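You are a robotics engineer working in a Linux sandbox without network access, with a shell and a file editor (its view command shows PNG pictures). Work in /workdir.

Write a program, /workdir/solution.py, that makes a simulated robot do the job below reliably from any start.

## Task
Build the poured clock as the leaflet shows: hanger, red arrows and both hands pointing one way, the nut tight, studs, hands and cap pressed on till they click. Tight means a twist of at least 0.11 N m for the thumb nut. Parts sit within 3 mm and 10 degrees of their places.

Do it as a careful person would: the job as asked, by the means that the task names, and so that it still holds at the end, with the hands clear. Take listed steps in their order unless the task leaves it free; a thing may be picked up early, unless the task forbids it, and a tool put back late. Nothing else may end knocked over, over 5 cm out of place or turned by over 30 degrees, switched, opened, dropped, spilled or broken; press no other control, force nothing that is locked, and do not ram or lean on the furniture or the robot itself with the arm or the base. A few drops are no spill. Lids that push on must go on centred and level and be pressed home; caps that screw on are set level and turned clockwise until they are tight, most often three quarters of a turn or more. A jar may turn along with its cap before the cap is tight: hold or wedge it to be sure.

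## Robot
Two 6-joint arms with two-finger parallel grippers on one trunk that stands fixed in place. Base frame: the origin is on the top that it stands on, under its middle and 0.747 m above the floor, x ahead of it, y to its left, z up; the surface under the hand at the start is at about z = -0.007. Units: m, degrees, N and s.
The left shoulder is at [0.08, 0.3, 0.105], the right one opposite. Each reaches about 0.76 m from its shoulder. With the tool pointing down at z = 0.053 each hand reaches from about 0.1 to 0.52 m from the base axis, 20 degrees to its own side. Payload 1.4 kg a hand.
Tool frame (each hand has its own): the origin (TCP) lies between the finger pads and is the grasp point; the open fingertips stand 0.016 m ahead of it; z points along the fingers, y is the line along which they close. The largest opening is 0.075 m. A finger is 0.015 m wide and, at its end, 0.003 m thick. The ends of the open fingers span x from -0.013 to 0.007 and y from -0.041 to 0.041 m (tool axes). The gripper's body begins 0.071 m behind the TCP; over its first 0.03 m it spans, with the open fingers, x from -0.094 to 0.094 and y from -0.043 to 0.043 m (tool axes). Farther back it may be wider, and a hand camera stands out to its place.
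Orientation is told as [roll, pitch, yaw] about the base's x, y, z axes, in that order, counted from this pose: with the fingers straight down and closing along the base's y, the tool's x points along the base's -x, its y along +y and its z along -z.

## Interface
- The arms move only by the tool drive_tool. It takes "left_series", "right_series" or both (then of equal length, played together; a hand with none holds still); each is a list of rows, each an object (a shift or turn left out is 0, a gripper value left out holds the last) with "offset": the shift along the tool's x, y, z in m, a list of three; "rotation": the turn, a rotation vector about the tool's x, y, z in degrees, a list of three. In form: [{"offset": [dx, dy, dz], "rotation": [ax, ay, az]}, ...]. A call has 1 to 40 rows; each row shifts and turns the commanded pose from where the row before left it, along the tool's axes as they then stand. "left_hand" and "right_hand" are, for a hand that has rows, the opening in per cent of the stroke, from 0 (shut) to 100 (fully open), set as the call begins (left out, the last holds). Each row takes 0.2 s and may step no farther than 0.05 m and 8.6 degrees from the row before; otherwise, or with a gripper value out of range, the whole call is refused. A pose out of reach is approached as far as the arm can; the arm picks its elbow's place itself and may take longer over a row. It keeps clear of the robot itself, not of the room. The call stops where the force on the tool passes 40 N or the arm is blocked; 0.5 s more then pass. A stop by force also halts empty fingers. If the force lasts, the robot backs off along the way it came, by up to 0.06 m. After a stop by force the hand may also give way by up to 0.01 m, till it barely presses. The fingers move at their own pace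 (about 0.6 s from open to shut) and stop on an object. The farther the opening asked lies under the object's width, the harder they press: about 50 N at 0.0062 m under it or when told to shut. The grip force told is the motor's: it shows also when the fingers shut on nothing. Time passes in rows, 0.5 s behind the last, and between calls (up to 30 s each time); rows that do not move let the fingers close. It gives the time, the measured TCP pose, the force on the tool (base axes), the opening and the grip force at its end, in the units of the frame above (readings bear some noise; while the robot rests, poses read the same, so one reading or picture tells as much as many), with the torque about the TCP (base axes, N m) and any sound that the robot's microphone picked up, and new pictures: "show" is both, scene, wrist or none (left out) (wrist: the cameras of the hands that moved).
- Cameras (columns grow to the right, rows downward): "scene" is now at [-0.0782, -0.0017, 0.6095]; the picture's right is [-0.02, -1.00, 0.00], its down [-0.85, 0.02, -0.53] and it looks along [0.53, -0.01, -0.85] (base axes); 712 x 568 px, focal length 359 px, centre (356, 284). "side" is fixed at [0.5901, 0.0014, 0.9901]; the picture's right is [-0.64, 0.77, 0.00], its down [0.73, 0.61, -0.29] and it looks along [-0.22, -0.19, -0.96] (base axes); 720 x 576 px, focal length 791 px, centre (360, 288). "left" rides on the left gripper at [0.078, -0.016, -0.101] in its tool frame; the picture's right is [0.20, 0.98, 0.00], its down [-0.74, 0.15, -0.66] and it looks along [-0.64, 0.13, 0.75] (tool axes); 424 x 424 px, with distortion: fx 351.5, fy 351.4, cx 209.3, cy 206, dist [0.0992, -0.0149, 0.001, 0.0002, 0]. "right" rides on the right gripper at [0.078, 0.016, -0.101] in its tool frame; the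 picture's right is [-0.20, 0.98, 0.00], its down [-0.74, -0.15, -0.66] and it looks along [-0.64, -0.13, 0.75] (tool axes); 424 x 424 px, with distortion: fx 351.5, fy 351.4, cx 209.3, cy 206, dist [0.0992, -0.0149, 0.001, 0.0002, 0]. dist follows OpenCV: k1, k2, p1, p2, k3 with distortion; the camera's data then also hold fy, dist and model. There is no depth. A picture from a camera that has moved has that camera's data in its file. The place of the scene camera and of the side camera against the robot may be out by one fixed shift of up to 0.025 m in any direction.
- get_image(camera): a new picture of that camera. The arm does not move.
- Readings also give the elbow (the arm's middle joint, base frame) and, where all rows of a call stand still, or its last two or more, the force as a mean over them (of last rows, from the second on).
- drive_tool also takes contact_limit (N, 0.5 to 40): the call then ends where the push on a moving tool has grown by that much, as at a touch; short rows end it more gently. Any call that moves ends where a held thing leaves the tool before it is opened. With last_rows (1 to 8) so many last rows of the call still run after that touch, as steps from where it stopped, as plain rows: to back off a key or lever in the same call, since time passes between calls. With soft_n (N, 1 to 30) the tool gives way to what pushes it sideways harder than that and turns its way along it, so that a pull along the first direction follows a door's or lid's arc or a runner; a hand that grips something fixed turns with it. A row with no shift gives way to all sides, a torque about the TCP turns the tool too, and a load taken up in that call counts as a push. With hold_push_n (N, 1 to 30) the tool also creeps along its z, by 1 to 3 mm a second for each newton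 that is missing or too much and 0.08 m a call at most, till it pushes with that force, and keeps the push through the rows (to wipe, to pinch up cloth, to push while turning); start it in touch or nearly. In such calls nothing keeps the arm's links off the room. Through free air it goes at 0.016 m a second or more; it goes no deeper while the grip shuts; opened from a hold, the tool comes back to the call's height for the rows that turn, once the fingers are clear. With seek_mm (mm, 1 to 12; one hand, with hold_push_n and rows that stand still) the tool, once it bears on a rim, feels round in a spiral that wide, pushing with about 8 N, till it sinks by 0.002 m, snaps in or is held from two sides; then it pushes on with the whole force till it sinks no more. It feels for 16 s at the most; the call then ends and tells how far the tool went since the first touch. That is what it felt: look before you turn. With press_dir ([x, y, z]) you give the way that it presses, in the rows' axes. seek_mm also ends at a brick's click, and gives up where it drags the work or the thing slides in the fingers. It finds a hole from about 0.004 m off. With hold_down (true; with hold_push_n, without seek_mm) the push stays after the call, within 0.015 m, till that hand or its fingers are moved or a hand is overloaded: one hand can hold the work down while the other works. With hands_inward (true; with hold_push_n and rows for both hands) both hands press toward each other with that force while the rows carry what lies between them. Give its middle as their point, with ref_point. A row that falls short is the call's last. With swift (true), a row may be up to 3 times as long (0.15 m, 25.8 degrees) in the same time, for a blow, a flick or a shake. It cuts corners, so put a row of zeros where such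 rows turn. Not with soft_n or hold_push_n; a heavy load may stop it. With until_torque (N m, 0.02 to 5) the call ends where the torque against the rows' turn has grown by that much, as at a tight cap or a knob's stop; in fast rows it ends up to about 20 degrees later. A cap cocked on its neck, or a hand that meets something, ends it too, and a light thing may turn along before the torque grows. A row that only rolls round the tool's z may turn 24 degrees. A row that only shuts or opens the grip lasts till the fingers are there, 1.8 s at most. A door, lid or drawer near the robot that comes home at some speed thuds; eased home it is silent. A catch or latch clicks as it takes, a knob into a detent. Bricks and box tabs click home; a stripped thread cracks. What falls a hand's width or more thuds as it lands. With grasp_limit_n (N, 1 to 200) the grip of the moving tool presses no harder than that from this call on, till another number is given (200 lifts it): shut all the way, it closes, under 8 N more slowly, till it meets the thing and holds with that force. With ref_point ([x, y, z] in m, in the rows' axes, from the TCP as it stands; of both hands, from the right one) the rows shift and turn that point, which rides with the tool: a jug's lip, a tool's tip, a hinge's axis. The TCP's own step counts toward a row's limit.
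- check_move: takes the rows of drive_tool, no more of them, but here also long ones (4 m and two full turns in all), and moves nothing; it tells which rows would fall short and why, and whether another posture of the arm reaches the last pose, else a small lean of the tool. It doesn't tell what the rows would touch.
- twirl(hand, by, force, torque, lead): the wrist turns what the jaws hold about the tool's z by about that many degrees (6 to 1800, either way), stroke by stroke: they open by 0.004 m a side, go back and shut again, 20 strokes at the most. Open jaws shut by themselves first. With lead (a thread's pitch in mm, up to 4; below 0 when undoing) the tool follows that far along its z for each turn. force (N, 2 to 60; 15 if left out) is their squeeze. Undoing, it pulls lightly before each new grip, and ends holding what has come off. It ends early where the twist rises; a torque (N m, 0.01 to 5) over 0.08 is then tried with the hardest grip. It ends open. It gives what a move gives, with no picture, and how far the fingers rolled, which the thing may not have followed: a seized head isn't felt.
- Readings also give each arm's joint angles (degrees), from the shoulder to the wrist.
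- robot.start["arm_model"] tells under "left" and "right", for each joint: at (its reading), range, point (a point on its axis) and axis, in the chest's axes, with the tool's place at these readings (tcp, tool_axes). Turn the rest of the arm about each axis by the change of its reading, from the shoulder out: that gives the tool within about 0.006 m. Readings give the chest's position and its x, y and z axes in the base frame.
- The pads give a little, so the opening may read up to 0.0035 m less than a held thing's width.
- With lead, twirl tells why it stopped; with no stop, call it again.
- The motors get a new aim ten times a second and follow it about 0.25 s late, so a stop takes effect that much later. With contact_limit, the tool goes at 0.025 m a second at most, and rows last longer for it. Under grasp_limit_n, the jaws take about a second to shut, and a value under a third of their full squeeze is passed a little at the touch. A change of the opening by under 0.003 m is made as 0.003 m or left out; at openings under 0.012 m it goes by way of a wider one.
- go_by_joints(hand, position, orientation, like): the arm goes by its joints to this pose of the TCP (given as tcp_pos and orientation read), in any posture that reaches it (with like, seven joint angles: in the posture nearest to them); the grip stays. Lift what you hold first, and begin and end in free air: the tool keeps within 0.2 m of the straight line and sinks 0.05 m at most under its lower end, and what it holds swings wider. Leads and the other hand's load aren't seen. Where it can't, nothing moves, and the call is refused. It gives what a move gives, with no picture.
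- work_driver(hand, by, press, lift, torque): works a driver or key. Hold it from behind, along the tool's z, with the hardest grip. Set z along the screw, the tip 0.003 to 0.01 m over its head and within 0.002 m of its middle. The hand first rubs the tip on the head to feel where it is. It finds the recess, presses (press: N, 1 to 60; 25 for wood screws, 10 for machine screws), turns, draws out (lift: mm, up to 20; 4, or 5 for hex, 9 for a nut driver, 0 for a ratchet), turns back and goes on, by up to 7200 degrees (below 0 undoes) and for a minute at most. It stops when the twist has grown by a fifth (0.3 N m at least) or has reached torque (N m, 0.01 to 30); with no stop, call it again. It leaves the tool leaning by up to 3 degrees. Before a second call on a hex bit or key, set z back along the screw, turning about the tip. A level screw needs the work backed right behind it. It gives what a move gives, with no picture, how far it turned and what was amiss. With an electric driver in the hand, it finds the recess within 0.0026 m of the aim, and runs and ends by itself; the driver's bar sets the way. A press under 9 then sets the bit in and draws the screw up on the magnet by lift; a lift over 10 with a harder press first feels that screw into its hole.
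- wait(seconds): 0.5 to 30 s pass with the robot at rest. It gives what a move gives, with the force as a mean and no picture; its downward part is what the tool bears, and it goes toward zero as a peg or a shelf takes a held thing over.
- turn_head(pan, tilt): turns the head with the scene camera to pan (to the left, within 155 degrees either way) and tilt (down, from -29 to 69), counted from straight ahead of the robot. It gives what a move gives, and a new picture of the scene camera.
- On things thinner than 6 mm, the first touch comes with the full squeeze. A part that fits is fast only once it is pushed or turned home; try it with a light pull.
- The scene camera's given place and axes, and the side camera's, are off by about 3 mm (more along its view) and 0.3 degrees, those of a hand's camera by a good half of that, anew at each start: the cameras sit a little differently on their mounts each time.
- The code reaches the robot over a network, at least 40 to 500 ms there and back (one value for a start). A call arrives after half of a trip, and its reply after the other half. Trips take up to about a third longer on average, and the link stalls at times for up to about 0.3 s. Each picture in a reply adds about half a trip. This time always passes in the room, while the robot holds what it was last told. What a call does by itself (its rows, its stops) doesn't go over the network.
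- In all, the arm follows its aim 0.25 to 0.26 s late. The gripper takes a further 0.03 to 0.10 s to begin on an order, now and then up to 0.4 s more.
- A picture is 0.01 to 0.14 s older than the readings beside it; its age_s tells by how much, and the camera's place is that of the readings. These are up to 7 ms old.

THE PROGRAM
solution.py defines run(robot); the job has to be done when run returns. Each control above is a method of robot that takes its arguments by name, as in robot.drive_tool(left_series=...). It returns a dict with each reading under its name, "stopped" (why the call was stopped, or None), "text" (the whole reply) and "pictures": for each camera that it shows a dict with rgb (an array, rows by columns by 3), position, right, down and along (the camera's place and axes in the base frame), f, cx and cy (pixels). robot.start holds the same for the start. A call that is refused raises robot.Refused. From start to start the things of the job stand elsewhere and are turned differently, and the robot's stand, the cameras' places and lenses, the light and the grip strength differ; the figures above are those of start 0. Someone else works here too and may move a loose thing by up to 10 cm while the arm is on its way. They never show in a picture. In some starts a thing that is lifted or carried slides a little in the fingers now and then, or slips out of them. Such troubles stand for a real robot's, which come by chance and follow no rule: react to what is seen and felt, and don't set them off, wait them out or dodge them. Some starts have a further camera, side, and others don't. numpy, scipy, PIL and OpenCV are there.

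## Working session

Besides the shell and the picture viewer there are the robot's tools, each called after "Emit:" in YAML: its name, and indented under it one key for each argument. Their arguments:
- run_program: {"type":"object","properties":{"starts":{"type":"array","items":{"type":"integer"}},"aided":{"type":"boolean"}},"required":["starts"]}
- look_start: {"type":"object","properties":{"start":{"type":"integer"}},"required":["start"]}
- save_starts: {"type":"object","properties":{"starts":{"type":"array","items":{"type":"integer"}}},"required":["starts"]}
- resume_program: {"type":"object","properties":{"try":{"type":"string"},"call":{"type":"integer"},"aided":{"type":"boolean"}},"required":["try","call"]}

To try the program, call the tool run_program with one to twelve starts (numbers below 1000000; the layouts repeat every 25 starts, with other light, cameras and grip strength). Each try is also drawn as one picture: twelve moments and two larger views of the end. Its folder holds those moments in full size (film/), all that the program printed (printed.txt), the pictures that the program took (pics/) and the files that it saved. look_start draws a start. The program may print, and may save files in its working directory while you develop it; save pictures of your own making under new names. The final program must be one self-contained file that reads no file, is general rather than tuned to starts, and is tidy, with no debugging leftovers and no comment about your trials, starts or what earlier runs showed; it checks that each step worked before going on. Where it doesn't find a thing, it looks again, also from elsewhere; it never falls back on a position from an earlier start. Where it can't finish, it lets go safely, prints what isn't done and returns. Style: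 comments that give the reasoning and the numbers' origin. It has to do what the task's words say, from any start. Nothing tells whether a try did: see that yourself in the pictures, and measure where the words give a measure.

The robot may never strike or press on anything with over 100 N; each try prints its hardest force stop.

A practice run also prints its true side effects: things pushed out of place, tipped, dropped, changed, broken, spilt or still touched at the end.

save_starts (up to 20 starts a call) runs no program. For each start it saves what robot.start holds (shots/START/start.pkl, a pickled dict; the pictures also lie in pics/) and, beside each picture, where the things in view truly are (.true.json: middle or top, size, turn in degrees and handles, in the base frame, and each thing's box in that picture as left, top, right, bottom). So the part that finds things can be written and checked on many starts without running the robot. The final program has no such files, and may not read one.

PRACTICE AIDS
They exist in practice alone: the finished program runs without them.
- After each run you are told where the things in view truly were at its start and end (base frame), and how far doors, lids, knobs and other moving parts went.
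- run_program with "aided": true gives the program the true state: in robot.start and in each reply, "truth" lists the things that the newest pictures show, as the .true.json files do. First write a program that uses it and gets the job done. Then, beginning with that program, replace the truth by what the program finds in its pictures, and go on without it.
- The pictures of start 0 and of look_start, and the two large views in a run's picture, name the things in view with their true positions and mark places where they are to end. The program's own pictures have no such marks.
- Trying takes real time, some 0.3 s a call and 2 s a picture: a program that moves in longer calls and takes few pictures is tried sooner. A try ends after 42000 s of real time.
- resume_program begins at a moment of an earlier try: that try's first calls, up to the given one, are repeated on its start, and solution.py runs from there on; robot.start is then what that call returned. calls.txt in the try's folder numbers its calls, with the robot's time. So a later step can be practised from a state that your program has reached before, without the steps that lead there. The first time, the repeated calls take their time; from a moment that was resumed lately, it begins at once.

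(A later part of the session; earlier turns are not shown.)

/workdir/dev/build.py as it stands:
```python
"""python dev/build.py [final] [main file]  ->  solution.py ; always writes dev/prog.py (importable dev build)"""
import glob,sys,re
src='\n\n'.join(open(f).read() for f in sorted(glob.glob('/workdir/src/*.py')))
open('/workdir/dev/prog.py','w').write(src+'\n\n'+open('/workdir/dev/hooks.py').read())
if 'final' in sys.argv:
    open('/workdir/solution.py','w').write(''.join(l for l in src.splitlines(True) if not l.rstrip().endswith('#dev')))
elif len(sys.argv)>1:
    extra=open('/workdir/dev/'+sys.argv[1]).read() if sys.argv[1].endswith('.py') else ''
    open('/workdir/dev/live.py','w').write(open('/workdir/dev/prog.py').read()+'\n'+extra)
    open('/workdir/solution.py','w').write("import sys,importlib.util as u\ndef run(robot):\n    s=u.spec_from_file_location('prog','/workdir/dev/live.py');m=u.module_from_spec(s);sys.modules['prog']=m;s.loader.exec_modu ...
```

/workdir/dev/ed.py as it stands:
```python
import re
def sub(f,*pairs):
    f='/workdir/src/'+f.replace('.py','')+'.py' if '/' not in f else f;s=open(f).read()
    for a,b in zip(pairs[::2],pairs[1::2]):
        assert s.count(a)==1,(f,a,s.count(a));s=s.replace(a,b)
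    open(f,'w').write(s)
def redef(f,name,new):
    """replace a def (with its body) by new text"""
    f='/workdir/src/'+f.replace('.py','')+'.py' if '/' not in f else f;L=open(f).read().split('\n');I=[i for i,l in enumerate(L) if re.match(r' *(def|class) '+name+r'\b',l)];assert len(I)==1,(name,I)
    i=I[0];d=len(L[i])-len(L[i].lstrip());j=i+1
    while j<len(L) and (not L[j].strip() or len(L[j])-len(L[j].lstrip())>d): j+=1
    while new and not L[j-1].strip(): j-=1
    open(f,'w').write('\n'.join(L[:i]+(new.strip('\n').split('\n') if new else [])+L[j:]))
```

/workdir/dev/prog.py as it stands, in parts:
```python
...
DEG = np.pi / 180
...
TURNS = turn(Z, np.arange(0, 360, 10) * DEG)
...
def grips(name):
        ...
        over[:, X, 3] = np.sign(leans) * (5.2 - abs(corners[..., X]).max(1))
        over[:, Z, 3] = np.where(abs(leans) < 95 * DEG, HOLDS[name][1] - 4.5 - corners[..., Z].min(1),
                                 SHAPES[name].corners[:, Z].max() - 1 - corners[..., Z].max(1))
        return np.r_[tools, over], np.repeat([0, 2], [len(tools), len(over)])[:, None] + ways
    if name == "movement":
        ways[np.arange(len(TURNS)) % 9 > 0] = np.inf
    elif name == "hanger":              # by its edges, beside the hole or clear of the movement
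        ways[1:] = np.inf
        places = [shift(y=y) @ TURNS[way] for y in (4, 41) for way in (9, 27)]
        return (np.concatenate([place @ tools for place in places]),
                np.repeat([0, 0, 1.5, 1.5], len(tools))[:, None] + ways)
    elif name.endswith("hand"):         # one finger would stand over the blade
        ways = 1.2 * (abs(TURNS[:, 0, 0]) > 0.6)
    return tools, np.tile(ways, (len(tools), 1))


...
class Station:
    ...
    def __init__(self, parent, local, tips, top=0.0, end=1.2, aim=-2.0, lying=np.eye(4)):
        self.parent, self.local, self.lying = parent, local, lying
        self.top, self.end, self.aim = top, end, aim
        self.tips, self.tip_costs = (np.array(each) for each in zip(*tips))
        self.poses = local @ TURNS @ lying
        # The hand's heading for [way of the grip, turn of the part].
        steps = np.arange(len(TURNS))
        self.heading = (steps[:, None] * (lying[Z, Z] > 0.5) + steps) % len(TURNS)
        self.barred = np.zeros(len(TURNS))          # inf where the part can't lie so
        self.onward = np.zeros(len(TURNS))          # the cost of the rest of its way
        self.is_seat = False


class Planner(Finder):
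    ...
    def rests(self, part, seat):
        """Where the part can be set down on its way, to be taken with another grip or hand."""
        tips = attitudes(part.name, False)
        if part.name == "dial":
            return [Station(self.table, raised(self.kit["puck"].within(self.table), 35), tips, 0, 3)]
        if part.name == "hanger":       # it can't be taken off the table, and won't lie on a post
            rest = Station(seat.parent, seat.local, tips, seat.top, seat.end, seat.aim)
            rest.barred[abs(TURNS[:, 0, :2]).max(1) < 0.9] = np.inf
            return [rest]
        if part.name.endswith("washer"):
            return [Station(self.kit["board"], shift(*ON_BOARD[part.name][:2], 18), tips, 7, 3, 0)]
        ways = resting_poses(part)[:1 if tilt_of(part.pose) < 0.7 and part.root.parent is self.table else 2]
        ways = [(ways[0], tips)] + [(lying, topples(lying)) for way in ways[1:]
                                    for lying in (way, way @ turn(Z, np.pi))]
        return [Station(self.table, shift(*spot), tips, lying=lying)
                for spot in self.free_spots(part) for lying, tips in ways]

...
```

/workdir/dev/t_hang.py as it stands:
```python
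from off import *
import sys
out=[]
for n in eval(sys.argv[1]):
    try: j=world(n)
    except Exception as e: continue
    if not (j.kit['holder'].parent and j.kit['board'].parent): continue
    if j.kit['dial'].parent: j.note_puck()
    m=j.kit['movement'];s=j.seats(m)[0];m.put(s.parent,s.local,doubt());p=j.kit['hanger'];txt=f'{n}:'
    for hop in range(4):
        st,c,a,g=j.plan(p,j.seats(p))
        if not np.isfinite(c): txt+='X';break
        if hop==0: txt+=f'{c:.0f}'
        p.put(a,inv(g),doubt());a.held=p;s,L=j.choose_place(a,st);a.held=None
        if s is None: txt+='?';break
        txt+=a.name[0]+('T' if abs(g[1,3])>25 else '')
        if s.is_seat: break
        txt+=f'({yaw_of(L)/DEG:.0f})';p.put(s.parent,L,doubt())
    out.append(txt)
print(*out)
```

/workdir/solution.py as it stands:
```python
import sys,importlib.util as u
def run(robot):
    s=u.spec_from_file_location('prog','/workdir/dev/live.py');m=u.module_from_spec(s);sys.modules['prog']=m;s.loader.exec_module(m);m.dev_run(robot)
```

```bash
cd /workdir/src && cat j_handling.py k_job.py
```

```text
# ------------------------------------------------------------------ taking and setting down

GRASP_TOLERANCE = (1.5, 1.5, 1.2)       # about the scatter with which the soft joints come to rest
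PUSHES = (2, 8, 14, 20, 25, 29, 32)     # N; push fits take 5 to about 25
MOST_WRIST_TORQUE = 4500                # N mm; it winds the soft wrist up by 26 degrees
# The heights over their seats at which the small parts can catch.
LEDGES = {name: [top - SEATS[name][0] for _, top in SHAFT] for name in ON_BOARD} | {"stud": [4.4]}
TIGHT = 0.16                            # N m; the task asks for 0.11


class Handler(Planner):
    def above(self, arm, tool, height):
        """The tool raised. At the end of the arm's reach it also comes nearer, close to the
        robot it goes ahead, and failing that it rises less."""
        inward = (arm.axis - tool[:2, 3]) / norm(arm.axis - tool[:2, 3])
        drifts = [*np.outer([0, 0.15, 0.3, 0.6], inward), (0.4, 0), (0.9, 0), -0.9 * inward]
        for share, drift in itertools.product((1, 0.7, 0.4), drifts):
            pose = shift(*np.multiply([*drift, share], height)) @ tool
            joints = arm.joints_at(pose)
            if (joint_room(joints) > DEG and self.walls.crowding(arm, pose[None], 0) < BLOCKED
                    and arm.allows(joints[None])):
                return pose
        return raised(tool, 10)

    def rise(self, arm, straight, more=22):
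        clear = self.above(arm, arm.pose, straight + 4)
        arm.follow([*between(arm.pose, clear, 6), *between(clear, self.above(arm, clear, more), 9)],
                   False)

    def expect(self, arm, *things):
        """Looks, and makes sure of these things or of something that lies on them."""
        seen = self.look(arm)
        for thing in things:
            # On wood, a knob's outline may be too faint to fit.
            if not (any(other is thing or other.rests_on(thing) for other in seen)
                    or thing.name in KNOBS and thing.parent in seen and self.last.cover(thing) > 30):
                raise Trouble(f"the {thing.name} is not seen where it should be")

    def close_in(self, arm, goal, tolerance):
        """Moves and looks until the tool is within the tolerance of goal(). The joints stick
        and slip, so each try is a new draw; the tolerance widens a little with each."""
        for attempt in range(7):
            arm.move(goal())
            self.look(arm)
            miss = goal()[:3, 3] - arm.pose[:3, 3]
            log("   miss", miss)  #dev
            if (abs(miss) < np.multiply(tolerance, 1 + 0.12 * attempt)).all():
                return
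            if arm.leant:
                break
        if norm(miss) > 4:
            raise Trouble(f"the {arm.name} hand does not get to where it is sent")

    @staticmethod
    def holds(arm, part):
        """The pads give, so the opening reads up to 3.5 mm under the width."""
        return -4.2 < arm.opening - HOLDS[part.name][0] < 2.5

    def shut(self, arm, part, force=200):
        arm.set_opening(0, grasp_limit_n=15 if part.name == "rubber washer" else force)
        if arm.opening > HOLDS[part.name][0]:
            arm.set_opening(0)
        if not self.holds(arm, part):
            raise Trouble(f"the fingers did not close on the {part.name}")

    def reach_round(self, part, arm, grip):
        top, gap = self.station_of(part).top, gap_for(part.name)
        self.travel(arm, self.above(arm, part.pose @ grip, max(30, top + 12)), gap + 8)
        self.expect(arm, part.parent if top > 7 else part)      # on the shaft, it stays put
        arm.move(raised(part.pose @ grip, 10), opening=gap)
        self.look(arm)
        self.close_in(arm, lambda: part.pose @ grip, GRASP_TOLERANCE)

    def grasp(self, part, arm, grip):
        self.reach_round(part, arm, grip)
        if rolled := abs((part.pose @ grip)[Z, Y]) > ASKEW:
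            # Any higher, and the upper finger would miss; by a knob the lower one rides on the table.
            if part.name in KNOBS:
                arm.push(part.middle, [(0, 0, -1.2)] * 3)
            else:
                arm.follow([raised(part.pose @ grip, -3.5)], False)
        self.shut(arm, part, 15 if rolled or abs(grip[Z, Y]) > ASKEW else 200)
        if part.root is not part:
            part.root.loosen(doubt(0.3, 0, 0, 0.2))
        # The closing pads push the part to their middle and turn its faces along theirs,
        # unless it jams askew, which keeps them farther apart.
        local = part.within(arm)
        across, middle = local[Y, :3], np.array([*grip[:2, 3] * (part.name == "hanger"),
                                                 max(0, HOLDS[part.name][1])])
        face = np.round(across) if part.name in ("movement", "hanger") else across * [1, 1, 0]
        if arm.opening > HOLDS[part.name][0] - 0.4:
            face = across
        part.hand_over(arm, shift(*middle - across * (local @ [*middle, 1])[Y])
                       @ twist([0, 0, 0, *np.cross(face / norm(face), across)]) @ shift(*-middle))
        part.loosen(doubt(0.4, 0.25, 1, 1))
        arm.held = part

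    def take(self, part, arm, grip):
        top = self.station_of(part).top
        self.grasp(part, arm, grip)
        self.rise(arm, top)
        self.look(arm)
        log("   in hand", untwist(grip @ part.within(arm)) * [1, 1, 1, 57, 57, 57])  #dev

    def pull_board(self, arm, grip, way):
        """Slides the board along the table, slowly, as the clock hands lie loose on it."""
        board = self.kit["board"]
        self.reach_round(board, arm, grip)
        self.shut(arm, board, 7)
        self.pulled, start = True, arm.pose
        arm.move(shift(*way) @ start, 2.5, free=False, opening=0, grasp_limit_n=25)
        board.hand_over(self.table, shift(*(inv(board.pose) @ (arm.pose - start))[:2, 3]))
        board.loosen(doubt(3, 0, 0, 3))
        arm.follow([arm.pose], False)           # else the arm would spring on as it lets go
        arm.set_opening(gap_for(board.name))
        self.rise(arm, 15)
        self.locate(board)

    @staticmethod
    def rocking(dial):
        """The dial's rim is taken with the hand pitched, and the closing fingers rock it up
        over the puck's far edge, 113 mm away. Gives the shift with which the hand follows."""
        normal = dial[:3, Z]
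        sine = norm(normal[:2])
        return 113 * np.r_[normal[:2] / sine * (1 - normal[Z]), sine] - RIM_DROP * normal

    def take_dial(self, dial, arm, grip):
        self.travel(arm, dial.pose @ grip @ shift(z=-RIM_WAY), gap_for("dial"))
        self.expect(arm, dial)
        self.close_in(arm, lambda: dial.pose @ grip @ shift(z=10 - RIM_WAY), 2)
        self.close_in(arm, lambda: dial.pose @ grip, 1.8)
        normal = grip[:3, Y] * np.sign(grip[Z, Y])
        ahead = turn(Z, np.arctan2(normal[Y], normal[X]))
        dial.put(arm, inv(grip) @ ahead @ rim_tip(np.arccos(normal[Z])) @ inv(ahead), doubt(3, 0.7, 1, 2.5))
        arm.held = dial
        half = shift(*self.rocking(dial.pose) / 2)
        start = arm.pose
        arm.move(half @ start, 10, opening=14)
        arm.move(half @ half @ start, 10, opening=0, grasp_limit_n=200)     # before it can slide off
        self.shut(arm, dial)
        self.kit["puck"].loosen(doubt(2))
        self.rise(arm, 0)
        self.look(arm)

    def lower(self, arm, station, place):
        """Feeds the held part down to place(). The holes have tenths of a millimetre to spare,
        less than the arm can aim; so a part that catches is eased in, or lifted and set again."""
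        part, bias = arm.held, np.zeros(3)

        def tool(height):
            return shift(*bias) @ raised(place(), height) @ inv(part.within(arm))

        def offset():
            self.look(arm)
            log("   off", (part.pose - place())[:3, 3])  #dev
            return (part.pose - place())[:3, 3]

        self.close_in(arm, lambda: tool(station.top + 5), (1.2, 1.2, 2.5))
        off, caught = (part.pose - place())[:3, 3], False
        for _ in range(16):
            target = max(station.aim, off[Z] - (6 if caught else 9))
            heights = np.arange(target, max(off[Z], target + 1) + 4 * caught, 2.5)[::-1]
            if caught:
                heights = [off[Z] + 5] * 2 + [*heights]
            arm.follow([tool(height) for height in heights], False)
            off = offset()
            bias = np.clip(bias - 0.3 * off * [1, 1, 0], -2.5, 2.5)
            caught, ledge = off[Z] > target + 3, off[Z]
            # If it looks centred, the error lies along the line of sight.
            sight = (part.pose - arm.camera.pose)[:3, 3]
            ways = [sight, -sight] if norm(off[:2]) < 0.8 else [-off, off] if norm(off[:2]) < 2 else [-off]
            for way in ways:
                if caught and off[Z] > station.end and not arm.clicked:
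                    self.ease_in(arm, np.arctan2(way[Y], way[X]))
                    log("   off ~")  #dev
                    off = offset()
                    caught = off[Z] > ledge - 1.5
            sunk = part.name == "stud" and ledge > max(target + 5, off[Z] + 2.3)    # past its one edge
            if off[Z] <= station.end and target < station.aim + 2 or sunk or arm.clicked:
                if norm(off[:2]) > (4 if part.name in KNOBS + ("movement",) else 8):
                    raise Trouble(f"the {part.name} went down beside its place")
                return
            # A picture tells little of a small part's distance; the edge that it rests on does.
            miss = min(np.subtract(LEDGES.get(part.name, [99]), off[Z]), key=abs)
            if caught and station.is_seat and abs(miss) < 2.8:
                part.hand_over(arm, inv(part.pose) @ shift(*miss * sight[Z] * sight / (sight @ sight)) @ part.pose)
                log("   off ledge", round(miss, 1))  #dev
        raise Trouble(f"the {part.name} does not go into its place")

    def set_down(self, arm, local):
        """Lowers the held part until the table holds the arm back; a picture of the bare top
        does not tell its height."""
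        part = arm.held

        def tool(height):
            return raised(self.table.pose @ local, height) @ inv(part.within(arm))

        self.close_in(arm, lambda: tool(8), 3)
        for height in range(1, -16, -3):
            arm.follow([tool(height)], False)
            if arm.pose[Z, 3] > tool(height)[Z, 3] + 4:
                pose, slopes = part.seen_from(self.table)
                log("   touch", round(pose[Z, 3] - local[Z, 3], 1))  #dev
                self.belief.update(pose[Z:3, :3] @ slopes[:3], (local - pose)[Z:3, 3])
                return arm.follow([raised(arm.pose, -1.5)], False)
        raise Trouble(f"the {part.name} does not meet the table")

    def lay_aside(self, arm):
        """Lays the held part on a clear spot, just as it hangs from the fingers. These point
        down, or for the dial nearly ahead."""
        part, spot = arm.held, self.free_spots(arm.held)[2 + (arm.side < 0)]
        tool = DOWN
        if part.name == "dial":
            tool = leaning(0, 65 * DEG) @ turn(Z, np.pi / 2 * np.sign(part.within(arm)[Y, Z]))
        lowest = apply(tool, np.r_[arm.load, finger_points(arm.opening) + [0, 0, 2]])[:, Z].min()
        middle = apply(tool, arm.load).mean(0)
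        tool = self.table.pose @ shift(*spot - middle[:2], -lowest) @ tool
        self.travel(arm, raised(tool, 30))
        self.set_down(arm, inv(self.table.pose) @ tool @ part.within(arm))
        arm.held = None
        part.hand_over(self.table)
        arm.set_opening(gap_for(part.name))
        self.rise(arm, 30)

    @staticmethod
    def ease_in(arm, heading):
        """Slides a part over the edge it has caught on, tipped so that one side dips in and
        stops it at the right place, and levels it there. A peg dips its front, a ring its back."""
        part = arm.held
        if part.name == "movement":             # corner first
            corner = yaw_of(part.pose) + np.pi / 4
            heading = corner + np.pi / 2 * round((heading - corner) / (np.pi / 2))
        ahead, across = turn(Z, heading)[:3, :2].T
        tip = (4 if part.name in ("movement", "stud") else -4) * DEG
        force, tipped, twisted = np.array([[0, 0.7, 1.4, 1.8, 1.8, 1.4, 1.2, 1.2, 1.2, 1.2, 0.5, 0],
                                           [0.6, 1, 1, 1, 1, 0.5, 0, 0, 0, 0, 0, 0],
                                           [0, 0, 0, 0, 0, 2, 2, 0.7, -0.7, -2, 0, 0]])[..., None]
        arm.push(part.pose[:3, 3], force * ahead - [0, 0, 4], tipped * tip * across + twisted * [0, 0, DEG])

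    def press(self, arm):
        """Pushes the held part down with a slight wobble, ever harder, until it clicks."""
        wobble = 1.2 * DEG * np.array([[1, 0, 0], [0, 1, 0], [-1, 0, 0], [0, -1, 0], [0, 0, 0]])
        point, start, force = arm.held.pose[:3, 3], arm.joints, 2
        # The studs' holes lie outside the holder's posts, so the clock would tip. A push toward
        # the middle sets the movement against the far bracket, where friction then locks it.
        inward = 3.5 / 60 * (self.kit["dial"].pose[:3, 3] - point) * [1, 1, 0]
        lever = norm((link_poses(arm.side, start)[3][:3, 3] - point)[:2])
        with contextlib.suppress(Stopped):
            for harder in PUSHES:
                if not arm.clicked and harder * lever < MOST_WRIST_TORQUE:
                    forces = inward - np.outer(np.linspace(force, harder, 5), [0, 0, 1])
                    arm.push(point, forces, wobble, start)
                    force = harder
        log("   press", force, arm.clicked, round(lever))  #dev
        arm.drive(np.linspace(arm.aim, start, 5)[1:])
        if arm.clicked:
            self.done.append(arm.held)

    def put(self, arm, station, local):
        part = arm.held
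        if not station:
            self.lay_aside(arm)
            raise Trouble(f"the {part.name} suits no place as it was held")
        if part.name == "dial" and not station.is_seat:
            local = shift(*self.rocking(local)) @ local

        def place():
            return station.parent.pose @ local

        self.travel(arm, self.above(arm, raised(place(), station.top + 6) @ inv(part.within(arm)), 14))
        self.expect(arm, *[] if station.parent is self.table else [station.parent.root])
        arm.clicked = False
        if station.parent is self.table and part.name != "dial":
            self.set_down(arm, local)
        else:
            self.lower(arm, station, place)
        if station.is_seat and part.name in PRESSED:
            self.press(arm)
        self.let_go(arm, station)

    def let_go(self, arm, station):
        part, arm.held = arm.held, None
        part.hand_over(station.parent)
        if part.name != "dial":
            arm.set_opening(gap_for(part.name) + 2)
            self.rise(arm, station.top, 28)
        else:
            if station.is_seat:
                arm.set_opening(29)     # the lower finger just clears the holder's posts
            else:
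                # The soft wrist gives way first, so the dial is level before it can slide off.
                arm.move(shift(*-self.rocking(part.pose)) @ arm.pose, 8, free=False)
                arm.set_opening(13)
                arm.set_opening(gap_for("dial"))
            self.back_out(arm)
            self.rise(arm, 0, 50)
        self.settle(part, station, arm)

    @staticmethod
    def back_out(arm):
        """Draws the lower finger from under the dial; if it rose, it would lever the clock up."""
        arm.move(shift(*-RIM_WAY * arm.pose[:2, Z] / norm(arm.pose[:2, Z]), -1) @ arm.pose, 6, free=False)

    def settle(self, part, station, arm):
        """Finds where a part that was let go of has come to rest: in place, or caught over it."""
        spin = turn(Z, yaw_of(inv(station.local) @ part.local @ inv(station.lying)))
        yaw = 0 if part.name in ROUND and station.is_seat else 3
        caught = station.parent, part.local, doubt(1, 2, 3, yaw)
        part.put(station.parent, station.local @ spin @ station.lying,
                 doubt(0.35 if station.top else 2, 0.3, 0.3, yaw, station.lying))
        part.root.loosen(doubt(0.3, 0, 0, 0.2, part.root.local))
        if part.rests_on(movement := self.kit["movement"]):
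            movement.loosen(doubt(0.5))             # it has 0.8 mm of play in the holder
        if station.is_seat and part.name.endswith("washer"):
            self.look(arm)              # it was seen going down round the shaft, and can't leave it
        elif part.name in KNOBS and not station.is_seat:
            self.locate(part)
        elif not self.confirm(part, arm):
            if not (self.last and self.try_poses(self.last, part, [caught])[0] > 0):
                raise Trouble(f"the {part.name} is not seen where it was set down")

    def strokes(self, point, opening, without):
        """The arm that can turn farthest about the vertical through a point, and its tool's
        poses about that point, counter-clockwise and 8 degrees apart."""
        best = 0, None, None
        for arm in self.arms:
            relief = self.relief(arm, without)
            for lean in (0, 10, -10, 20, 30, 40):
                tools = turn(Z, np.arange(0, 720, 8) * DEG) @ pinch(1.5, lean * DEG)
                cost = self.awkwardness(arm, relief, shift(*point) @ tools, opening, 8)
                ends = np.flatnonzero(np.isinf(cost))
                for first, last in zip(ends + 1, ends[1:]):
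                    merit = (1 / (1 + 0.1 * cost[first:last])).sum()
                    if last - first > 3 and merit > best[0]:
                        best = merit, arm, tools[first:last]
        if not best[0]:
            raise Trouble("no hand can turn there")
        return best[1:]

    def align_dial(self, least):
        """Turns the loose dial on the shaft with the open fingertips, unless its arrow is
        between that angle and 6 degrees counter-clockwise of the movement's. Gives the angle."""
        dial, movement = self.kit["dial"], self.kit["movement"]
        for attempt in range(4):
            angle = yaw_of(dial.within(movement))
            log("   spin", round(angle / DEG, 1)), log_truth(dial)  #dev
            if least < angle < 6 * DEG:
                break
            arm, tools = self.strokes(raised(dial.pose, 5)[:3, 3], 72, [dial])
            span = 8 * DEG * (len(tools) - 2)
            # The fingers slip a little, so each try goes farther.
            swing = np.clip(2 * DEG - angle - np.sign(angle) * (1 + 2 * attempt) * DEG, -span, span)
            first = turn(Z, -swing / 2) @ tools[len(tools) // 2]

            def tool(height=5):
                return shift(*raised(dial.pose, 5 + height)[:3, 3]) @ first

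            self.travel(arm, self.above(arm, tool(0), 45), 72)
            self.expect(arm, dial)
            self.close_in(arm, tool, (1.5, 1.5, 2.5))
            arm.move(tool(-3), 3)
            top, force = raised(dial.pose, 5)[:3, 3], [0, 0, -7]
            arm.push(top, np.outer([0.5, 1, 1], force))         # now both fingers bear
            angles = np.r_[np.linspace(0, swing, 3 + int(abs(swing) / (6 * DEG))), [swing] * 3]
            shares = [1] * (len(angles) - 2) + [0.5, 0]
            arm.push(top, np.outer(shares, force), np.outer(angles, [0, 0, 1]))
            dial.hand_over(dial.parent, turn(Z, 0.7 * swing))
            dial.loosen(doubt(yaw=5))
            self.rise(arm, 30)
            if not self.confirm(dial):
                raise Trouble("the dial's arrow is not seen")
        if abs(angle := yaw_of(dial.within(movement))) > 7 * DEG:
            raise Trouble("the dial does not follow the fingers")
        return angle

    def tighten(self):
        """Screws the nut down in strokes about the true vertical, until two strokes in a row
        end on its torque. It has 6 mm to go with a pitch of 1 mm."""
        nut, movement, dial = (self.kit[name] for name in ("thumb nut", "movement", "dial"))
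        gap = gap_for(nut.name)
        arm, tools = self.strokes(raised(movement.pose, NUT_DOWN + 3.5)[:3, 3], gap, [nut])
        turned, stops, back, limit = 0, 0, None, -4.5 * DEG

        def grips(height):
            return shift(*raised(nut.pose, 3.5 + height)[:3, 3]) @ tools

        while turned < 12 * 360:
            if back is None:
                self.travel(arm, self.above(arm, grips(0)[-1], 35), gap)
            else:
                arm.follow([*between(arm.pose, grips(6)[back]), *grips(6)[back:]], False)
            self.expect(arm, movement.root)
            drift, height = yaw_of(dial.within(movement)), nut.within(movement)[Z, 3] - NUT_DOWN
            log("   stroke", turned, stops, f"height {height:.1f} drift {drift / DEG:.1f}"), log_truth(nut, dial)  #dev
            if stops >= 2 and height < 1.5:
                return self.rise(arm, 30)
            if drift < limit and not stops and height > 0.5:    # the loose dial creeps along
                self.rise(arm, 30)
                limit = min(limit, self.align_dial(-2 * DEG) - DEG)
                turned, back = turned + 200, None
                continue
            self.close_in(arm, lambda: grips(0)[-1], (1.5, 1.5, 1.5))
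            self.shut(arm, nut, 7)      # slowly: a jerk would turn the movement under the dial
            arm.drive([arm.aim], 0, grasp_limit_n=200)
            # A light push starts the thread; near the end short rows keep the stop gentle.
            way = grips(-4 if height > 4.5 else -2.5)[::-1]
            if height < 1.5:
                way = np.concatenate([between(*ends, turn_step=4.5 * DEG) for ends in zip(way, way[1:])])
            try:
                arm.follow(way, False, until_torque=TIGHT)
                stops = 0
            except Stopped as stop:
                stops += "torque" in str(stop)
            arm.set_opening(gap)
            back = norm(tools[:, :3, :3] - arm.pose[:3, :3], axis=(1, 2)).argmin()
            angle = 8 * (len(tools) - 1 - back)
            turned += max(angle, 100)
            nut.hand_over(movement, shift(z=-np.clip(height, 0, angle / 360)))
            nut.loosen(doubt(0.05, 0.3))
            dial.loosen(doubt(0.1, 0, 0, 1))
            movement.loosen(doubt(0.3))
        raise Trouble("the thumb nut does not get tight")
# ------------------------------------------------------------------ the job

class Job(Handler):
    def is_home(self, part):
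        """Whether the part is down in its seat, which centres it, and is turned right within
        about half of what the task allows."""
        seat = self.seats(part)[0]
        error = inv(seat.local) @ part.within(seat.parent)
        if part.parent is not seat.parent or norm(error[:2, 3]) > 4:
            return False
        if part.name == "thumb nut":    # its thread may have caught, and the clock would rise with it
            return True
        return (abs(error[Z, 3]) < 2 and tilt_of(error) < 6 * DEG
                and (part.name in ROUND + ("dial",) or abs(yaw_of(error)) < 4 * DEG))

    def pick_up(self, part, seats):
        """Takes the part. Gives the stations of its way, or None if it has to be taken anew."""
        if abs(part.pose[Z, Z]) < 0.5:
            self.tell_ends(part)
        stations, cost, arm, grip = self.plan(part, seats)
        awkward = cost == np.inf or part.name != "dial" and abs(grip[Z, Y]) > ASKEW
        if awkward and part.parent is self.kit["board"] and not self.pulled and (pull := self.plan_pull(part)):
            self.pull_board(*pull)
            return self.pick_up(part, seats)
        far = all(norm(part.middle[:2] - each.axis) > FAR - 100 * awkward for each in self.arms)
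        if part.name in KNOBS and (far or cost == np.inf) and (scoop := self.plan_scoop(part)):
            (arm, grip), awkward = scoop, True
        elif cost == np.inf:
            raise Trouble(f"no hand can take the {part.name}")
        self.failed.append((arm, part.pose @ grip))
        (self.take_dial if part.name == "dial" else self.take)(part, arm, grip)
        self.failed.clear()
        log_truth(part), checkpoint(self, "held " + part.name)  #dev
        return None if awkward else stations

    def carry(self, part, regrasp):
        """Brings the part to its seat, or one station nearer to it. With regrasp, a part that
        is in a hand already is set down first."""
        seats = self.seats(part)
        if isinstance(part.parent, Arm):
            stations = None if regrasp else seats
        else:
            stations = self.pick_up(part, seats)
        arm = part.parent
        station, local = self.choose_place(
            arm, stations or self.plan(part, seats, detour=True)[0][len(seats):])
        if not station:
            station, local = self.choose_place(arm, self.plan(part, seats, detour=True)[0])
        self.put(arm, station, local)
        if station.is_seat and part.name in PRESSED and part not in self.done:
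            self.press_again(part, station)
        log_truth(part), checkpoint(self, "put " + part.name)  #dev

    def press_again(self, part, seat):
        """The grip in which the part came was too slanted or too deep to press it home."""
        _, cost, arm, grip = self.plan(part, [seat])
        if cost < np.inf:
            self.grasp(part, arm, raised(grip, 0.7))
            arm.clicked = False
            self.press(arm)
        if part not in self.done:
            raise Trouble(f"the {part.name} did not click")
        self.let_go(arm, seat)

    def note_fall(self, arm):
        """A part that has left the fingers is first looked for right below them."""
        part, arm.held, movement = arm.held, None, self.kit["movement"]
        print(f"the {part.name} has left the fingers")
        pose, (parent, z) = upright(part.pose), self.support(part.pose[:3, 3], part)
        if part.name not in ("movement", "stud") and norm((pose - movement.pose)[:2, 3]) < 4:
            parent, z = movement, movement.pose[Z, 3] + SEATS[part.name][0] + 2.5   # on the shaft
        pose[Z, 3] = z
        part.put(parent, inv(parent.pose) @ pose, doubt(6, 0.3 + 2 * (parent is movement), 0.5, 10))

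    def withdraw(self):
        """Gets the hands out of whatever they were doing."""
        for arm in self.arms:
            if arm.held and not self.holds(arm, arm.held):
                self.note_fall(arm)
            if not self.is_parked(arm):
                with contextlib.suppress(Stopped):
                    if not arm.held:
                        arm.set_opening(arm.opening + 12)
                        if abs(arm.pose[Z, Y]) > 0.7 and norm(self.kit["dial"].middle - arm.pose[:3, 3]) < 100:
                            self.back_out(arm)
                    self.rise(arm, 35)
                    arm.resync()
                if joint_room(arm.aim) < 6 * DEG:       # near its end a joint can hold the arm fast
                    arm.drive([np.clip(arm.aim, RANGES[0] + 10 * DEG, RANGES[1] - 10 * DEG)] * 3)
                    arm.resync()

    def mount(self, part):
        troubles = 0
        for _ in range(14):
            try:
                if self.unsure:
                    self.withdraw()
                    self.locate(self.kit["holder"])
                    if not isinstance(part.parent, Arm) and part not in self.done:
                        self.locate(part)
                    self.unsure = False
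                if part in self.done:
                    return
                if part.name in PRESSED or not self.is_home(part):
                    self.carry(part, regrasp=troubles % 3 == 2)
                    continue
                if part.name == "dial":
                    self.align_dial(-2 * DEG)
                elif part.name == "thumb nut":
                    self.tighten()
                self.done.append(part)
            except FAULTS as trouble:
                print(trouble)
                if not isinstance(trouble, Trouble): log(traceback.format_exc())  #dev
                log("TROUBLE", trouble)  #dev
                self.unsure, troubles = True, troubles + 1
                checkpoint(self, "trouble")  #dev
                if troubles > 6:
                    break
                if troubles > DEV.patience: break  #dev
        raise Trouble(f"the {part.name} could not be put in its place")

    def clear_hands(self):
        """Sets down what a hand still holds, and takes both hands out of the way."""
        for arm in self.arms:
            with contextlib.suppress(*FAULTS):
                self.withdraw()
                if part := arm.held:
                    self.put(arm, *self.choose_place(arm, self.rests(part, self.seats(part)[0])))
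            with contextlib.suppress(*FAULTS):
                if arm.held:
                    self.withdraw()
                    self.lay_aside(arm)
            with contextlib.suppress(*FAULTS):
                self.park(arm)

    def build(self):
        parts = [thing for name in SEATS for thing in self.things if thing.name == name]
        try:
            if self.kit["holder"].parent: self.survey = int  #dev
            for _ in range(3):
                try:
                    self.survey()
                    break
                except FAULTS as trouble:
                    print(trouble)
                    log("TROUBLE", traceback.format_exc())  #dev
                    self.withdraw()
            else:
                raise Trouble("the kit was not found")
            checkpoint(self, "surveyed")  #dev
            for part in parts:
                if part.name == DEV.until: break  #dev
                self.unsure |= not part.parent
                self.mount(part)
        except FAULTS as trouble:
            if not isinstance(trouble, Trouble): log(traceback.format_exc())  #dev
            print(f"Stopping: {trouble}.")
        self.clear_hands()
        left = [part.name for part in parts if part not in self.done]
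        print("Not done: " + ", ".join(left) if left else "The clock is built.")


def run(robot):
    Job(robot).build()
```

```bash
cd /workdir/src && sed -n 120,135p b_shapes.py; sed -n 168,185p b_shapes.py; sed -n 222,261p b_shapes.py; cat h_search.py
```

```text
def board_shape():
    shape = Shape(4).prism(box(-90, 90, -110, 110), 0, 7.6).prism(box(-80, 80, -42, -18), 8, 18)
    for y in (20, 50):
        shape.prism(box(-19.9, 79.7, y - 3.8, y + 3.8), 8, 17.7)
    for x in (-60, -20, 20, 60):
        shape.mark(circle(6.6, x, -30, 16), 18)
    for name in ("hanger", "rubber washer", "steel washer", "thumb nut"):
        for diameter, top in ((12, 17.7), (6, 24.5)):           # a pedestal and its peg
            outline = circle(diameter, *ON_BOARD[name][:2], 8)
            shape.solid(np.r_[at_height(outline, 8), at_height(outline, top)])
    wood = np.r_[grid((-80, 80), (-100, -60, 0, 60, 100)), grid((-30, 25), (-55, 0, 100))]
    around = np.r_[grid((-104, 104), (-90, 0, 90)), grid((-70, 0, 70), (-124, 124))]
    return shape.colour(WOOD, wood, 8).colour(WOOD, around, 8, -0.7)


    return shape.colour(GOLD, circle(16, corners=8), 8).colour(GOLD, circle(40, corners=8), 4, -0.7)


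def hanger_shape():
    shape = Shape(1.5).prism(box(-11, 11, -12, 46), 0, 1.2, False)
    shape.prism(box(-5.9, 5.9, 46, 60), 0, 1.2, False)
    shape.bore(8.6, 1.2).bore(5.3, 1.2, 0, 53)
    shape.colour(GREY, grid((-7, 7), (-7, 10, 25, 40)), 1.2)
    return shape.colour(GREY, grid((-17, 17), (-7, 10, 25, 40)), 0, -0.7)


def hand_shape(hole, half_width, widest, length, kind):
    blade = [(3, 6), (half_width, widest), (0, length), (-half_width, widest), (-3, 6)]
    shape = Shape(1.5).prism(circle(15), 0, 6.5).mark(circle(hole, corners=24), 6.5)
    shape.prism(np.array(blade), 0, 1.3, False)
    along = np.linspace(12, 0.87 * length, 5)
    shape.colour(kind, grid([0], along), 1.3, 0.6).colour(kind, circle(10, corners=6), 6.5, 0.4)
    return shape.colour(kind, grid((-13, 13), along), 0, -0.7)

# The movement's shaft from the thread up to the pin: diameter and height of each step.
SHAFT = [(7.7, 33.5), (7.3, 39), (5.9, 45.4), (3.9, 52.2), (2.2, 57)]
# Where the parts lie on the parts board, 18 mm over its underside: x, y and turn.
ON_BOARD = {"hanger": (-60, 30, 0), "rubber washer": (-60, -85, 0),
            "steel washer": (-10, -85, 0), "thumb nut": (40, -85, 0),
            "hour hand": (5, 88, np.pi), "minute hand": (55, 88, np.pi)}
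SHAPES = {
    "holder": holder_shape(), "board": board_shape(), "dial": dial_shape(),
    "movement": movement_shape(), "leaflet": leaflet_shape(), "hanger": hanger_shape(),
    "puck": Shape(3).prism(circle(76, corners=64), 0, 35).colour(WOOD, circle(50, corners=8), 35),
    "rubber washer": washer_shape(24, 3, DARK), "steel washer": washer_shape(20, 1.6, GREY),
    "thumb nut": nut_shape(),
    "hour hand": hand_shape(6, 6.4, 27.7, 40, GREY),
    "minute hand": hand_shape(4.2, 4.4, 47.6, 68, GOLD),
    "stud": knob_shape([(12, 4.6), (12, 12.2), (11.1, 13.3), (9, 13.7)], GOLD)
    .lathe([(3.5, 0), (6, 1.8), (6, 4.6)]),
    "cap": knob_shape([(12, 0), (12, 9), (6, 12.2)], RED),
}
KNOBS = ("stud", "cap")
ROUND = KNOBS + ("rubber washer", "steel washer", "thumb nut")
PRESSED = KNOBS + ("hour hand", "minute hand")
# The leaflet's steps in their order. For each part: the height of its seat on what takes it
# (the nut's is the top of the thread), the height over that below which it has passed every
# edge on which it can catch, and the height at which the hand aims.
SEATS = {"movement": (12, 2.5, -2), "hanger": (17.1, 9, 4.5), "rubber washer": (18.3, 11, 5),
         "dial": (21.2, 15, 12.5), "steel washer": (26.2, 7, 4), "thumb nut": (33.5, 2.8, -2),
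         "stud": (0.4, 2.4, -3), "hour hand": (39, 4, -2), "minute hand": (45.4, 4.2, -2),
         "cap": (52.2, 2.5, -3)}
HOLES = turn(Z, np.arange(4) * np.pi / 2) @ shift(y=60)     # for the studs, in the dial
NUT_DOWN = 27.7                         # the nut's height on the movement when it is tight


def resting_poses(thing):
    """How a thing can rest on a level face: upright, and a knob also on its side or head."""
    if thing.name not in KNOBS:
        return [np.eye(4)]
    height = thing.shape.corners[:, Z].max()
    return [np.eye(4), shift(z=6) @ turn(Y, np.pi / 2) @ shift(z=-height / 2),
            shift(z=height) @ turn(Y, np.pi)]
# ------------------------------------------------------------------ finding the kit

BIG = ("holder", "board", "dial", "movement")       # the head camera can make these out
PANS = (0, 40, -40)                                 # together these views take in the table


class Finder(Mover):
    def __init__(self, robot):
        super().__init__(robot)
        self.kit = {name: self.new(name) for name in SHAPES if name != "stud"}
        self.studs = [self.new("stud") for _ in range(4)]
        for name, (x, y, angle) in ON_BOARD.items():
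            self.kit[name].put(self.kit["board"], shift(x, y, 18) @ turn(Z, angle),
                               doubt(0.6, 0.15, 0.3, 1))
        self.specks = []                # places where a small part may be: odds against, name, point
        self.tried = []                 # and the places that have been looked at
        self.failed = []                # arms and tool poses with which taking the part went wrong
        self.done = []                  # the parts that are in their places
        self.pulled = False             # the board has been pulled nearer
        self.unsure = False             # something went wrong, so things may have moved

    def calibrate_camera(self, arm):
        """The fingers' outline tells how the camera sits on the gripper."""
        picture = self.picture(arm)
        fingers = Thing(self.belief, "fingers", finger_outline(arm.opening))
        fingers.put(arm, np.eye(4), doubt(0.05, 0.05))
        log_picture(self, picture)  #dev
        picture.clear[:] = 1
        return self.fit(picture, fingers)

    def head_picture(self, pan, tilt=52):
        self.head.loosen(doubt(0, 0, 0.05, 0.03))
        return self.picture(None, self.robot.turn_head(pan=pan, tilt=tilt)["pictures"]["scene"])

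    def look(self, arm):
        """A hand's camera sees the dial that it holds edge on, so the head looks too."""
        seen = set()
        if arm.held is self.kit["dial"]:
            x, y, _ = arm.held.middle
            pan, tilt = np.arctan2([y, 570], [x + 80, np.hypot(x + 80, y)]) / DEG
            seen = self.observe(self.head_picture(5 * round(pan / 5), min(5 * round(tilt / 5), 65)), BIG[:3])
        return seen | super().look(arm)

    def survey(self):
        """Finds everything. Both hands look at the big things, which calibrates the arms."""
        for arm in self.arms:
            self.calibrate_camera(arm)
            arm.drive(self.route(arm, PARKED, STROKE)[0], 24)
            self.calibrate_camera(arm)
        pictures = [self.head_picture(pan) for pan in PANS]
        self.note_top(pictures)
        big, sure = [self.kit[name] for name in BIG], set()
        for picture, thing in itertools.product(pictures, big + [self.kit["leaflet"]]):
            if not thing.parent:
                self.find(picture, thing)
        self.note_top(pictures)         # the leaflet tells where the walls are
        for arm, (thing, roll) in itertools.product(self.arms, zip(big, (0, 50, -50, 0))):
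            if thing.parent and (norm(thing.pose[:2, 3] - arm.axis) < 620 or thing is big[0]):
                seen = self.view(thing.pose[:3, 3], 270, roll=roll, arms=[arm])
                sure |= {other for other in big if other in seen and self.read_arrow(self.last, other)}
        for thing in big:
            if thing not in sure:
                self.locate(thing)
        self.note_top(pictures)         # the head camera's shift is known by now
        self.note_puck()
        for picture, knob in itertools.product(pictures, (self.studs[0], self.kit["cap"])):
            self.note_specks(picture, knob)
        log("specks", [(round(a, 1), b, c.round()) for a, b, c in self.specks])  #dev
        for knob in self.studs + [self.kit["cap"]]:
            with contextlib.suppress(Trouble):      # it is looked for again when it is needed
                self.locate(knob)
        log_truth(*big)  #dev

    def note_puck(self):
        """The dial lies on a puck, which it hides."""
        self.kit["puck"].put(self.kit["dial"], shift(z=-35), doubt(2))
        self.kit["puck"].hand_over(self.table)

    def is_shown(self, thing, seen):
        """Whether the things just seen bear out where this one is. A begun clock speaks for
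        the holder, which it hides and of which the leaflet has drawings."""
        if thing.name == "holder" and self.done:
            return any(other.name in BIG and other.rests_on(thing) for other in seen)
        return thing in seen and self.read_arrow(self.last, thing)

    def confirm(self, thing, arm=None):
        """Whether a close view, first from where that arm is, shows the thing in its place.
        The last two are from its sides, since the shaft can hide an arrow or a blade."""
        if arm and self.is_shown(thing, self.look(arm)):
            return True
        distance, sides = 270 if thing.name in BIG else 175, thing.pose[:3, :2].T
        return any(self.is_shown(thing, self.view(thing.middle, distance, slant, across=across))
                   for slant, across in zip((35, 55, 20, 40), [*np.zeros((2, 3)), *sides]))

    def lookouts(self, near):
        """Pictures from ever farther afield: round a point, by the head, all over the table."""
        views = [(near, distance, 30) for distance in (230, 400) if near is not None] + [None]
        views += [(thing.middle * (1 + 60 / norm(thing.middle)), 250, 20)       # hidden from the head
                  for thing in self.placed() if thing.name in BIG and thing.root is thing]
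        for reach, angles in ((150, (-90, -45, 0, 45, 90)), (480, (-45, 0, 45, 90))):
            views += [([*arm.axis + reach * turn(Z, arm.side * angle * DEG)[:2, X], 0], 400, 30, 0, [arm])
                      for arm in self.arms for angle in angles]
        for view in views:
            if view is None:
                for arm in self.arms:
                    self.park(arm)
                yield from map(self.head_picture, PANS)
            elif self.on_top(view[0]):
                self.view(*view)
                if self.last:
                    yield self.last

    def locate(self, thing):
        """Makes sure of where a thing is: someone may have moved it, or it may have fallen."""
        if thing.root is not thing:
            self.locate(thing.root)
        may_topple = thing.name in KNOBS and thing.root is not self.kit["holder"]
        self.sought = thing
        in_place, self.sought = thing.parent and not may_topple and self.confirm(thing), None
        if in_place:
            return
        near, thing.parent = thing.middle if thing.parent else None, None
        if near is not None:
            self.specks, self.tried = [(0, thing.name, near)] * may_topple, []
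        if self.try_specks(thing):
            return
        for picture in self.lookouts(near):
            if thing.name not in BIG:
                self.note_specks(picture, thing)
                if self.try_specks(thing):
                    return
            elif self.find(picture, thing) and self.confirm(thing):
                if thing.name == "dial":
                    self.note_puck()
                log_truth(thing)  #dev
                return
            thing.parent = None
        raise Trouble(f"the {thing.name} is nowhere to be seen")

    def find_specks(self, picture, thing):
        """Patches of a small part's colour and size that nothing known accounts for: the odds
        against each, and its place."""
        relief, view, placed = self.relief(), inv(picture.camera.pose), self.placed()
        known = np.concatenate([apply(pose, other.shape.spots[
            (other.shape.spots[:, 3] == thing.shape.spots[0, 3]) & (other.shape.spots[:, 4] > 0), :3])
            for other, pose in placed.items()])
        known = picture.project(apply(view, known))
        robot = self.robot_shape()
        for hull in self.arm_hulls(self.arms[0])[:3] + self.arm_hulls(self.arms[1])[:3]:
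            robot.solid(hull)
        blockers = [(robot, np.eye(4))] + [(other.shape, pose) for other, pose in placed.items()
                                           if other.name == "leaflet"]
        for pixel, area in zip(*picture.patches(thing)):
            ray = picture.on_level(np.tile(pixel, (23, 1)), self.table.pose[Z, 3] + np.c_[52:6:-2])
            # It may lie on anything that the ray passes closely over, or on the table behind.
            ground = relief.height(ray, 0)
            likely = np.diff(ray[:, Z] - 9.1 < ground, prepend=0) > 0
            likely[-1] = ground[-1] < self.table.pose[Z, 3] + 1
            for point in ray[likely]:
                scale = picture.focal[0] / apply(view, point[None])[0, Z]
                size = area / scale ** 2 / ConvexHull(thing.shape.corners[:, :2]).volume / 1.27
                if (0.08 < size < 3.5 and self.on_top(point)
                        and (norm(known - pixel, axis=1) > 6 * scale + 3).all()
                        and not hidden(point[None], picture.camera.pose[:3, 3], blockers)
                        and (size > 0.35 or self.support(point, thing)[0] is not self.kit["dial"])):   # its pattern
                    yield abs(np.log(size)) + min((point - ray[-1])[Z] / 16, 1), point

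    def note_specks(self, picture, thing):
        for odds, point in self.find_specks(picture, thing):
            odds += 1.5 * sum(norm(point - place) < 14 for place in self.tried)
            if odds < 3.3:
                self.specks.append((odds, thing.name, point))

    def speck_near(self, thing, point, within):
        """The place of a patch like the thing in the newest picture, if one is near the point."""
        specks = [(odds + norm(place - point) / 10, *place)
                  for odds, place in (self.find_specks(self.last, thing) if self.last else [])
                  if norm(place - point) < within and odds < 2]
        return specks and min(specks)[1:]

    def try_specks(self, thing):
        """Looks at the likeliest places. A drop of paint can pass for a knob from one side,
        and a knob on its side for an upright one, so a look from elsewhere decides."""
        for _ in range(10):
            specks = [speck for speck in self.specks if speck[1] == thing.name]
            if not specks:
                break
            point = min(specks, key=lambda speck: speck[0])[2]
            self.specks = [speck for speck in self.specks
                           if speck[1] != thing.name or norm(speck[2] - point) > 14]
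            self.tried.append(point)
            self.view(point, 170, 25)
            if place := self.speck_near(thing, point, 25):
                favours = self.identify(thing, np.array(place))
            elif self.last:             # someone may have moved it in the meantime
                self.note_specks(self.last, thing)
            if thing.parent:
                point, thing.parent = thing.middle, None
                for slant, roll in ((65, 60), (45, -60)):       # the first may show it in shadow
                    self.view(point, 140, slant, roll)
                    if self.last:
                        self.identify(thing, point, favours)
                    if thing.parent:
                        log_truth(thing)  #dev
                        return True
                    if not self.speck_near(thing, point, 8):
                        break
        return False

    def tell_ends(self, knob):
        """Only from its side can one see which way round a knob lies."""
        point, axis, parent = knob.middle, knob.pose[:3, Z], knob.parent
        local, knob.parent = knob.within(parent), None
        self.view(point, 150, 25, across=axis)
        if self.last:
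            self.identify(knob, point)
        if not knob.parent:
            knob.put(parent, local, doubt(1.5, 0.15, 0.3, 10, local))
        log_truth(knob)  #dev

    def identify(self, thing, point, favours=0.0):
        """Places the thing if the newest picture shows it in line with the point, lying in any
        way. Gives how much worse than the best each of the ways fits."""
        pixel = self.last.project(apply(inv(self.last.camera.pose), point[None]))
        (parent, z), choices = self.support(point, thing), []
        for lying in resting_poses(thing):
            middle = apply(lying, thing.shape.middle[None])[0]
            place = upright(inv(parent.pose) @ shift(*self.last.on_level(pixel, z + middle[Z])[0, :2], z))
            any_way = thing.name in ROUND and abs(lying[Z, Z]) > 0.5
            sigmas = doubt(np.ptp(thing.shape.corners[:, Y]) / 7, 0.15, 0.3, 0 if any_way else 15, lying)
            choices += [(parent, place @ turn(Z, angle * DEG) @ shift(*-middle[:2]) @ lying, sigmas)
                        for angle in range(0, 360, 360 if any_way else 30)]
        for hole in HOLES if thing.name == "stud" and parent is self.kit["dial"] else []:
            if norm((parent.pose @ hole)[:2, 3] - point[:2]) < 9:       # or cocked, with its pin in a hole
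                choices += [(parent, hole @ way @ shift(-2.4, 0, 4.3) @ turn(Y, 32 * DEG), doubt(1, 1, 7))
                            for way in turn(Z, np.arange(0, 360, 45) * DEG)]
        favours = np.resize(favours, len(choices))
        if thing.name in KNOBS:         # seen end on, a lying one looks like one that stands, as most do
            favours += [np.interp(local[Z, Z], (-1, -0.9, 0.9, 1), (0.08, 0, 0, 0.12)) for _, local, _ in choices]
        merits = self.try_poses(self.last, thing, choices, favours)
        if merits.max() < (1.6 if thing.name in KNOBS else 1.05):
            thing.parent = None
        return np.maximum(merits - merits.max(), -0.3)

    def support(self, point, without):
        """What a small thing at this place lies on, and the height of that."""
        best = self.table, self.table.pose[Z, 3]
        for thing, pose in self.placed().items():
            if thing.name in BIG + ("puck",) and thing is not without and thing.rests_on(self.table):
                for planes, corners in thing.shape.solids:
                    top = corners[:, Z].max()
                    inside = planes @ [*apply(inv(pose), point[None])[0, :2], top - 1, 1]
                    wide = np.ptp(corners[:, :2], axis=0).min() > 20
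                    if wide and inside.max() < 0 and pose[Z, 3] + top > best[1]:
                        best = thing, pose[Z, 3] + top
        return best
```

```bash
cd /workdir/dev && cp -r ../src /workdir/src_bak17 && ./E <<'X'
from ed import *
sub('i_planning','for y in (4, 41) for way','for y in (4, 43) for way',
'''            rest.barred[abs(TURNS[:, 0, :2]).max(1) < 0.9] = np.inf
''','''            # Unless its tail sticks out squarely, a finger lands on the movement's corner.
            skew = np.arccos(abs(TURNS[:, X, :2]).max(1)) / DEG
            rest.barred = np.interp(skew, (0, 10, 21), (0, 0.5, 4), right=np.inf)
''',
"        self.barred = np.zeros(len(TURNS))          # inf where the part can't lie so",
"        self.barred = np.zeros(len(TURNS))          # the cost of letting the part lie so")
X
grep -n "barred" ../src/*.py; python build.py; ./E t_hang.py "range(0,75)"
```

```text
../src/g_motion.py:196:            # only flat views; if those are barred, one from farther off is better.
../src/g_motion.py:198:            barred = (rays[..., Z] < relief.height(rays, 0)).any(1)
../src/g_motion.py:199:            crowding += barred * (BLOCKED if distance < 170 else 5)
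../src/i_planning.py:109:        self.barred = np.zeros(len(TURNS))          # the cost of letting the part lie so
../src/i_planning.py:183:            rest.barred = np.interp(skew, (0, 10, 21), (0, 0.5, 4), right=np.inf)
../src/i_planning.py:219:                    rest.onward = rest.barred + (tables[rest] + onward).min((0, 1, 2))
0:2r 1:2r 2:2l 3:2r 4:3r 5:2r 6:1r 7:3l 8:3l 9:11l(84)lT 10:9r(-86)lT 11:2r 12:9r(-86)lT 13:2r 14:2r 15:2r 16:2r 17:X 18:4r 19:3l 20:3r 21:8r(-86)lT 22:2r 23:8r(-86)lT 24:2r 25:2r 26:2r 27:2l 28:2r 29:3r 30:2r 31:1r 32:2l 33:3l 34:12l(84)lT 35:9r(-86)lT 36:2r 37:9r(-86)lT 38:10r(84)rT 39:3r 40:2r 41:2r 42:2r 43:4r 44:3l 45:2r 46:8r(-86)lT 47:2r 48:8r(-86)lT 49:2r 50:2r 57:2l 59:11l(84)lT 67:X
```

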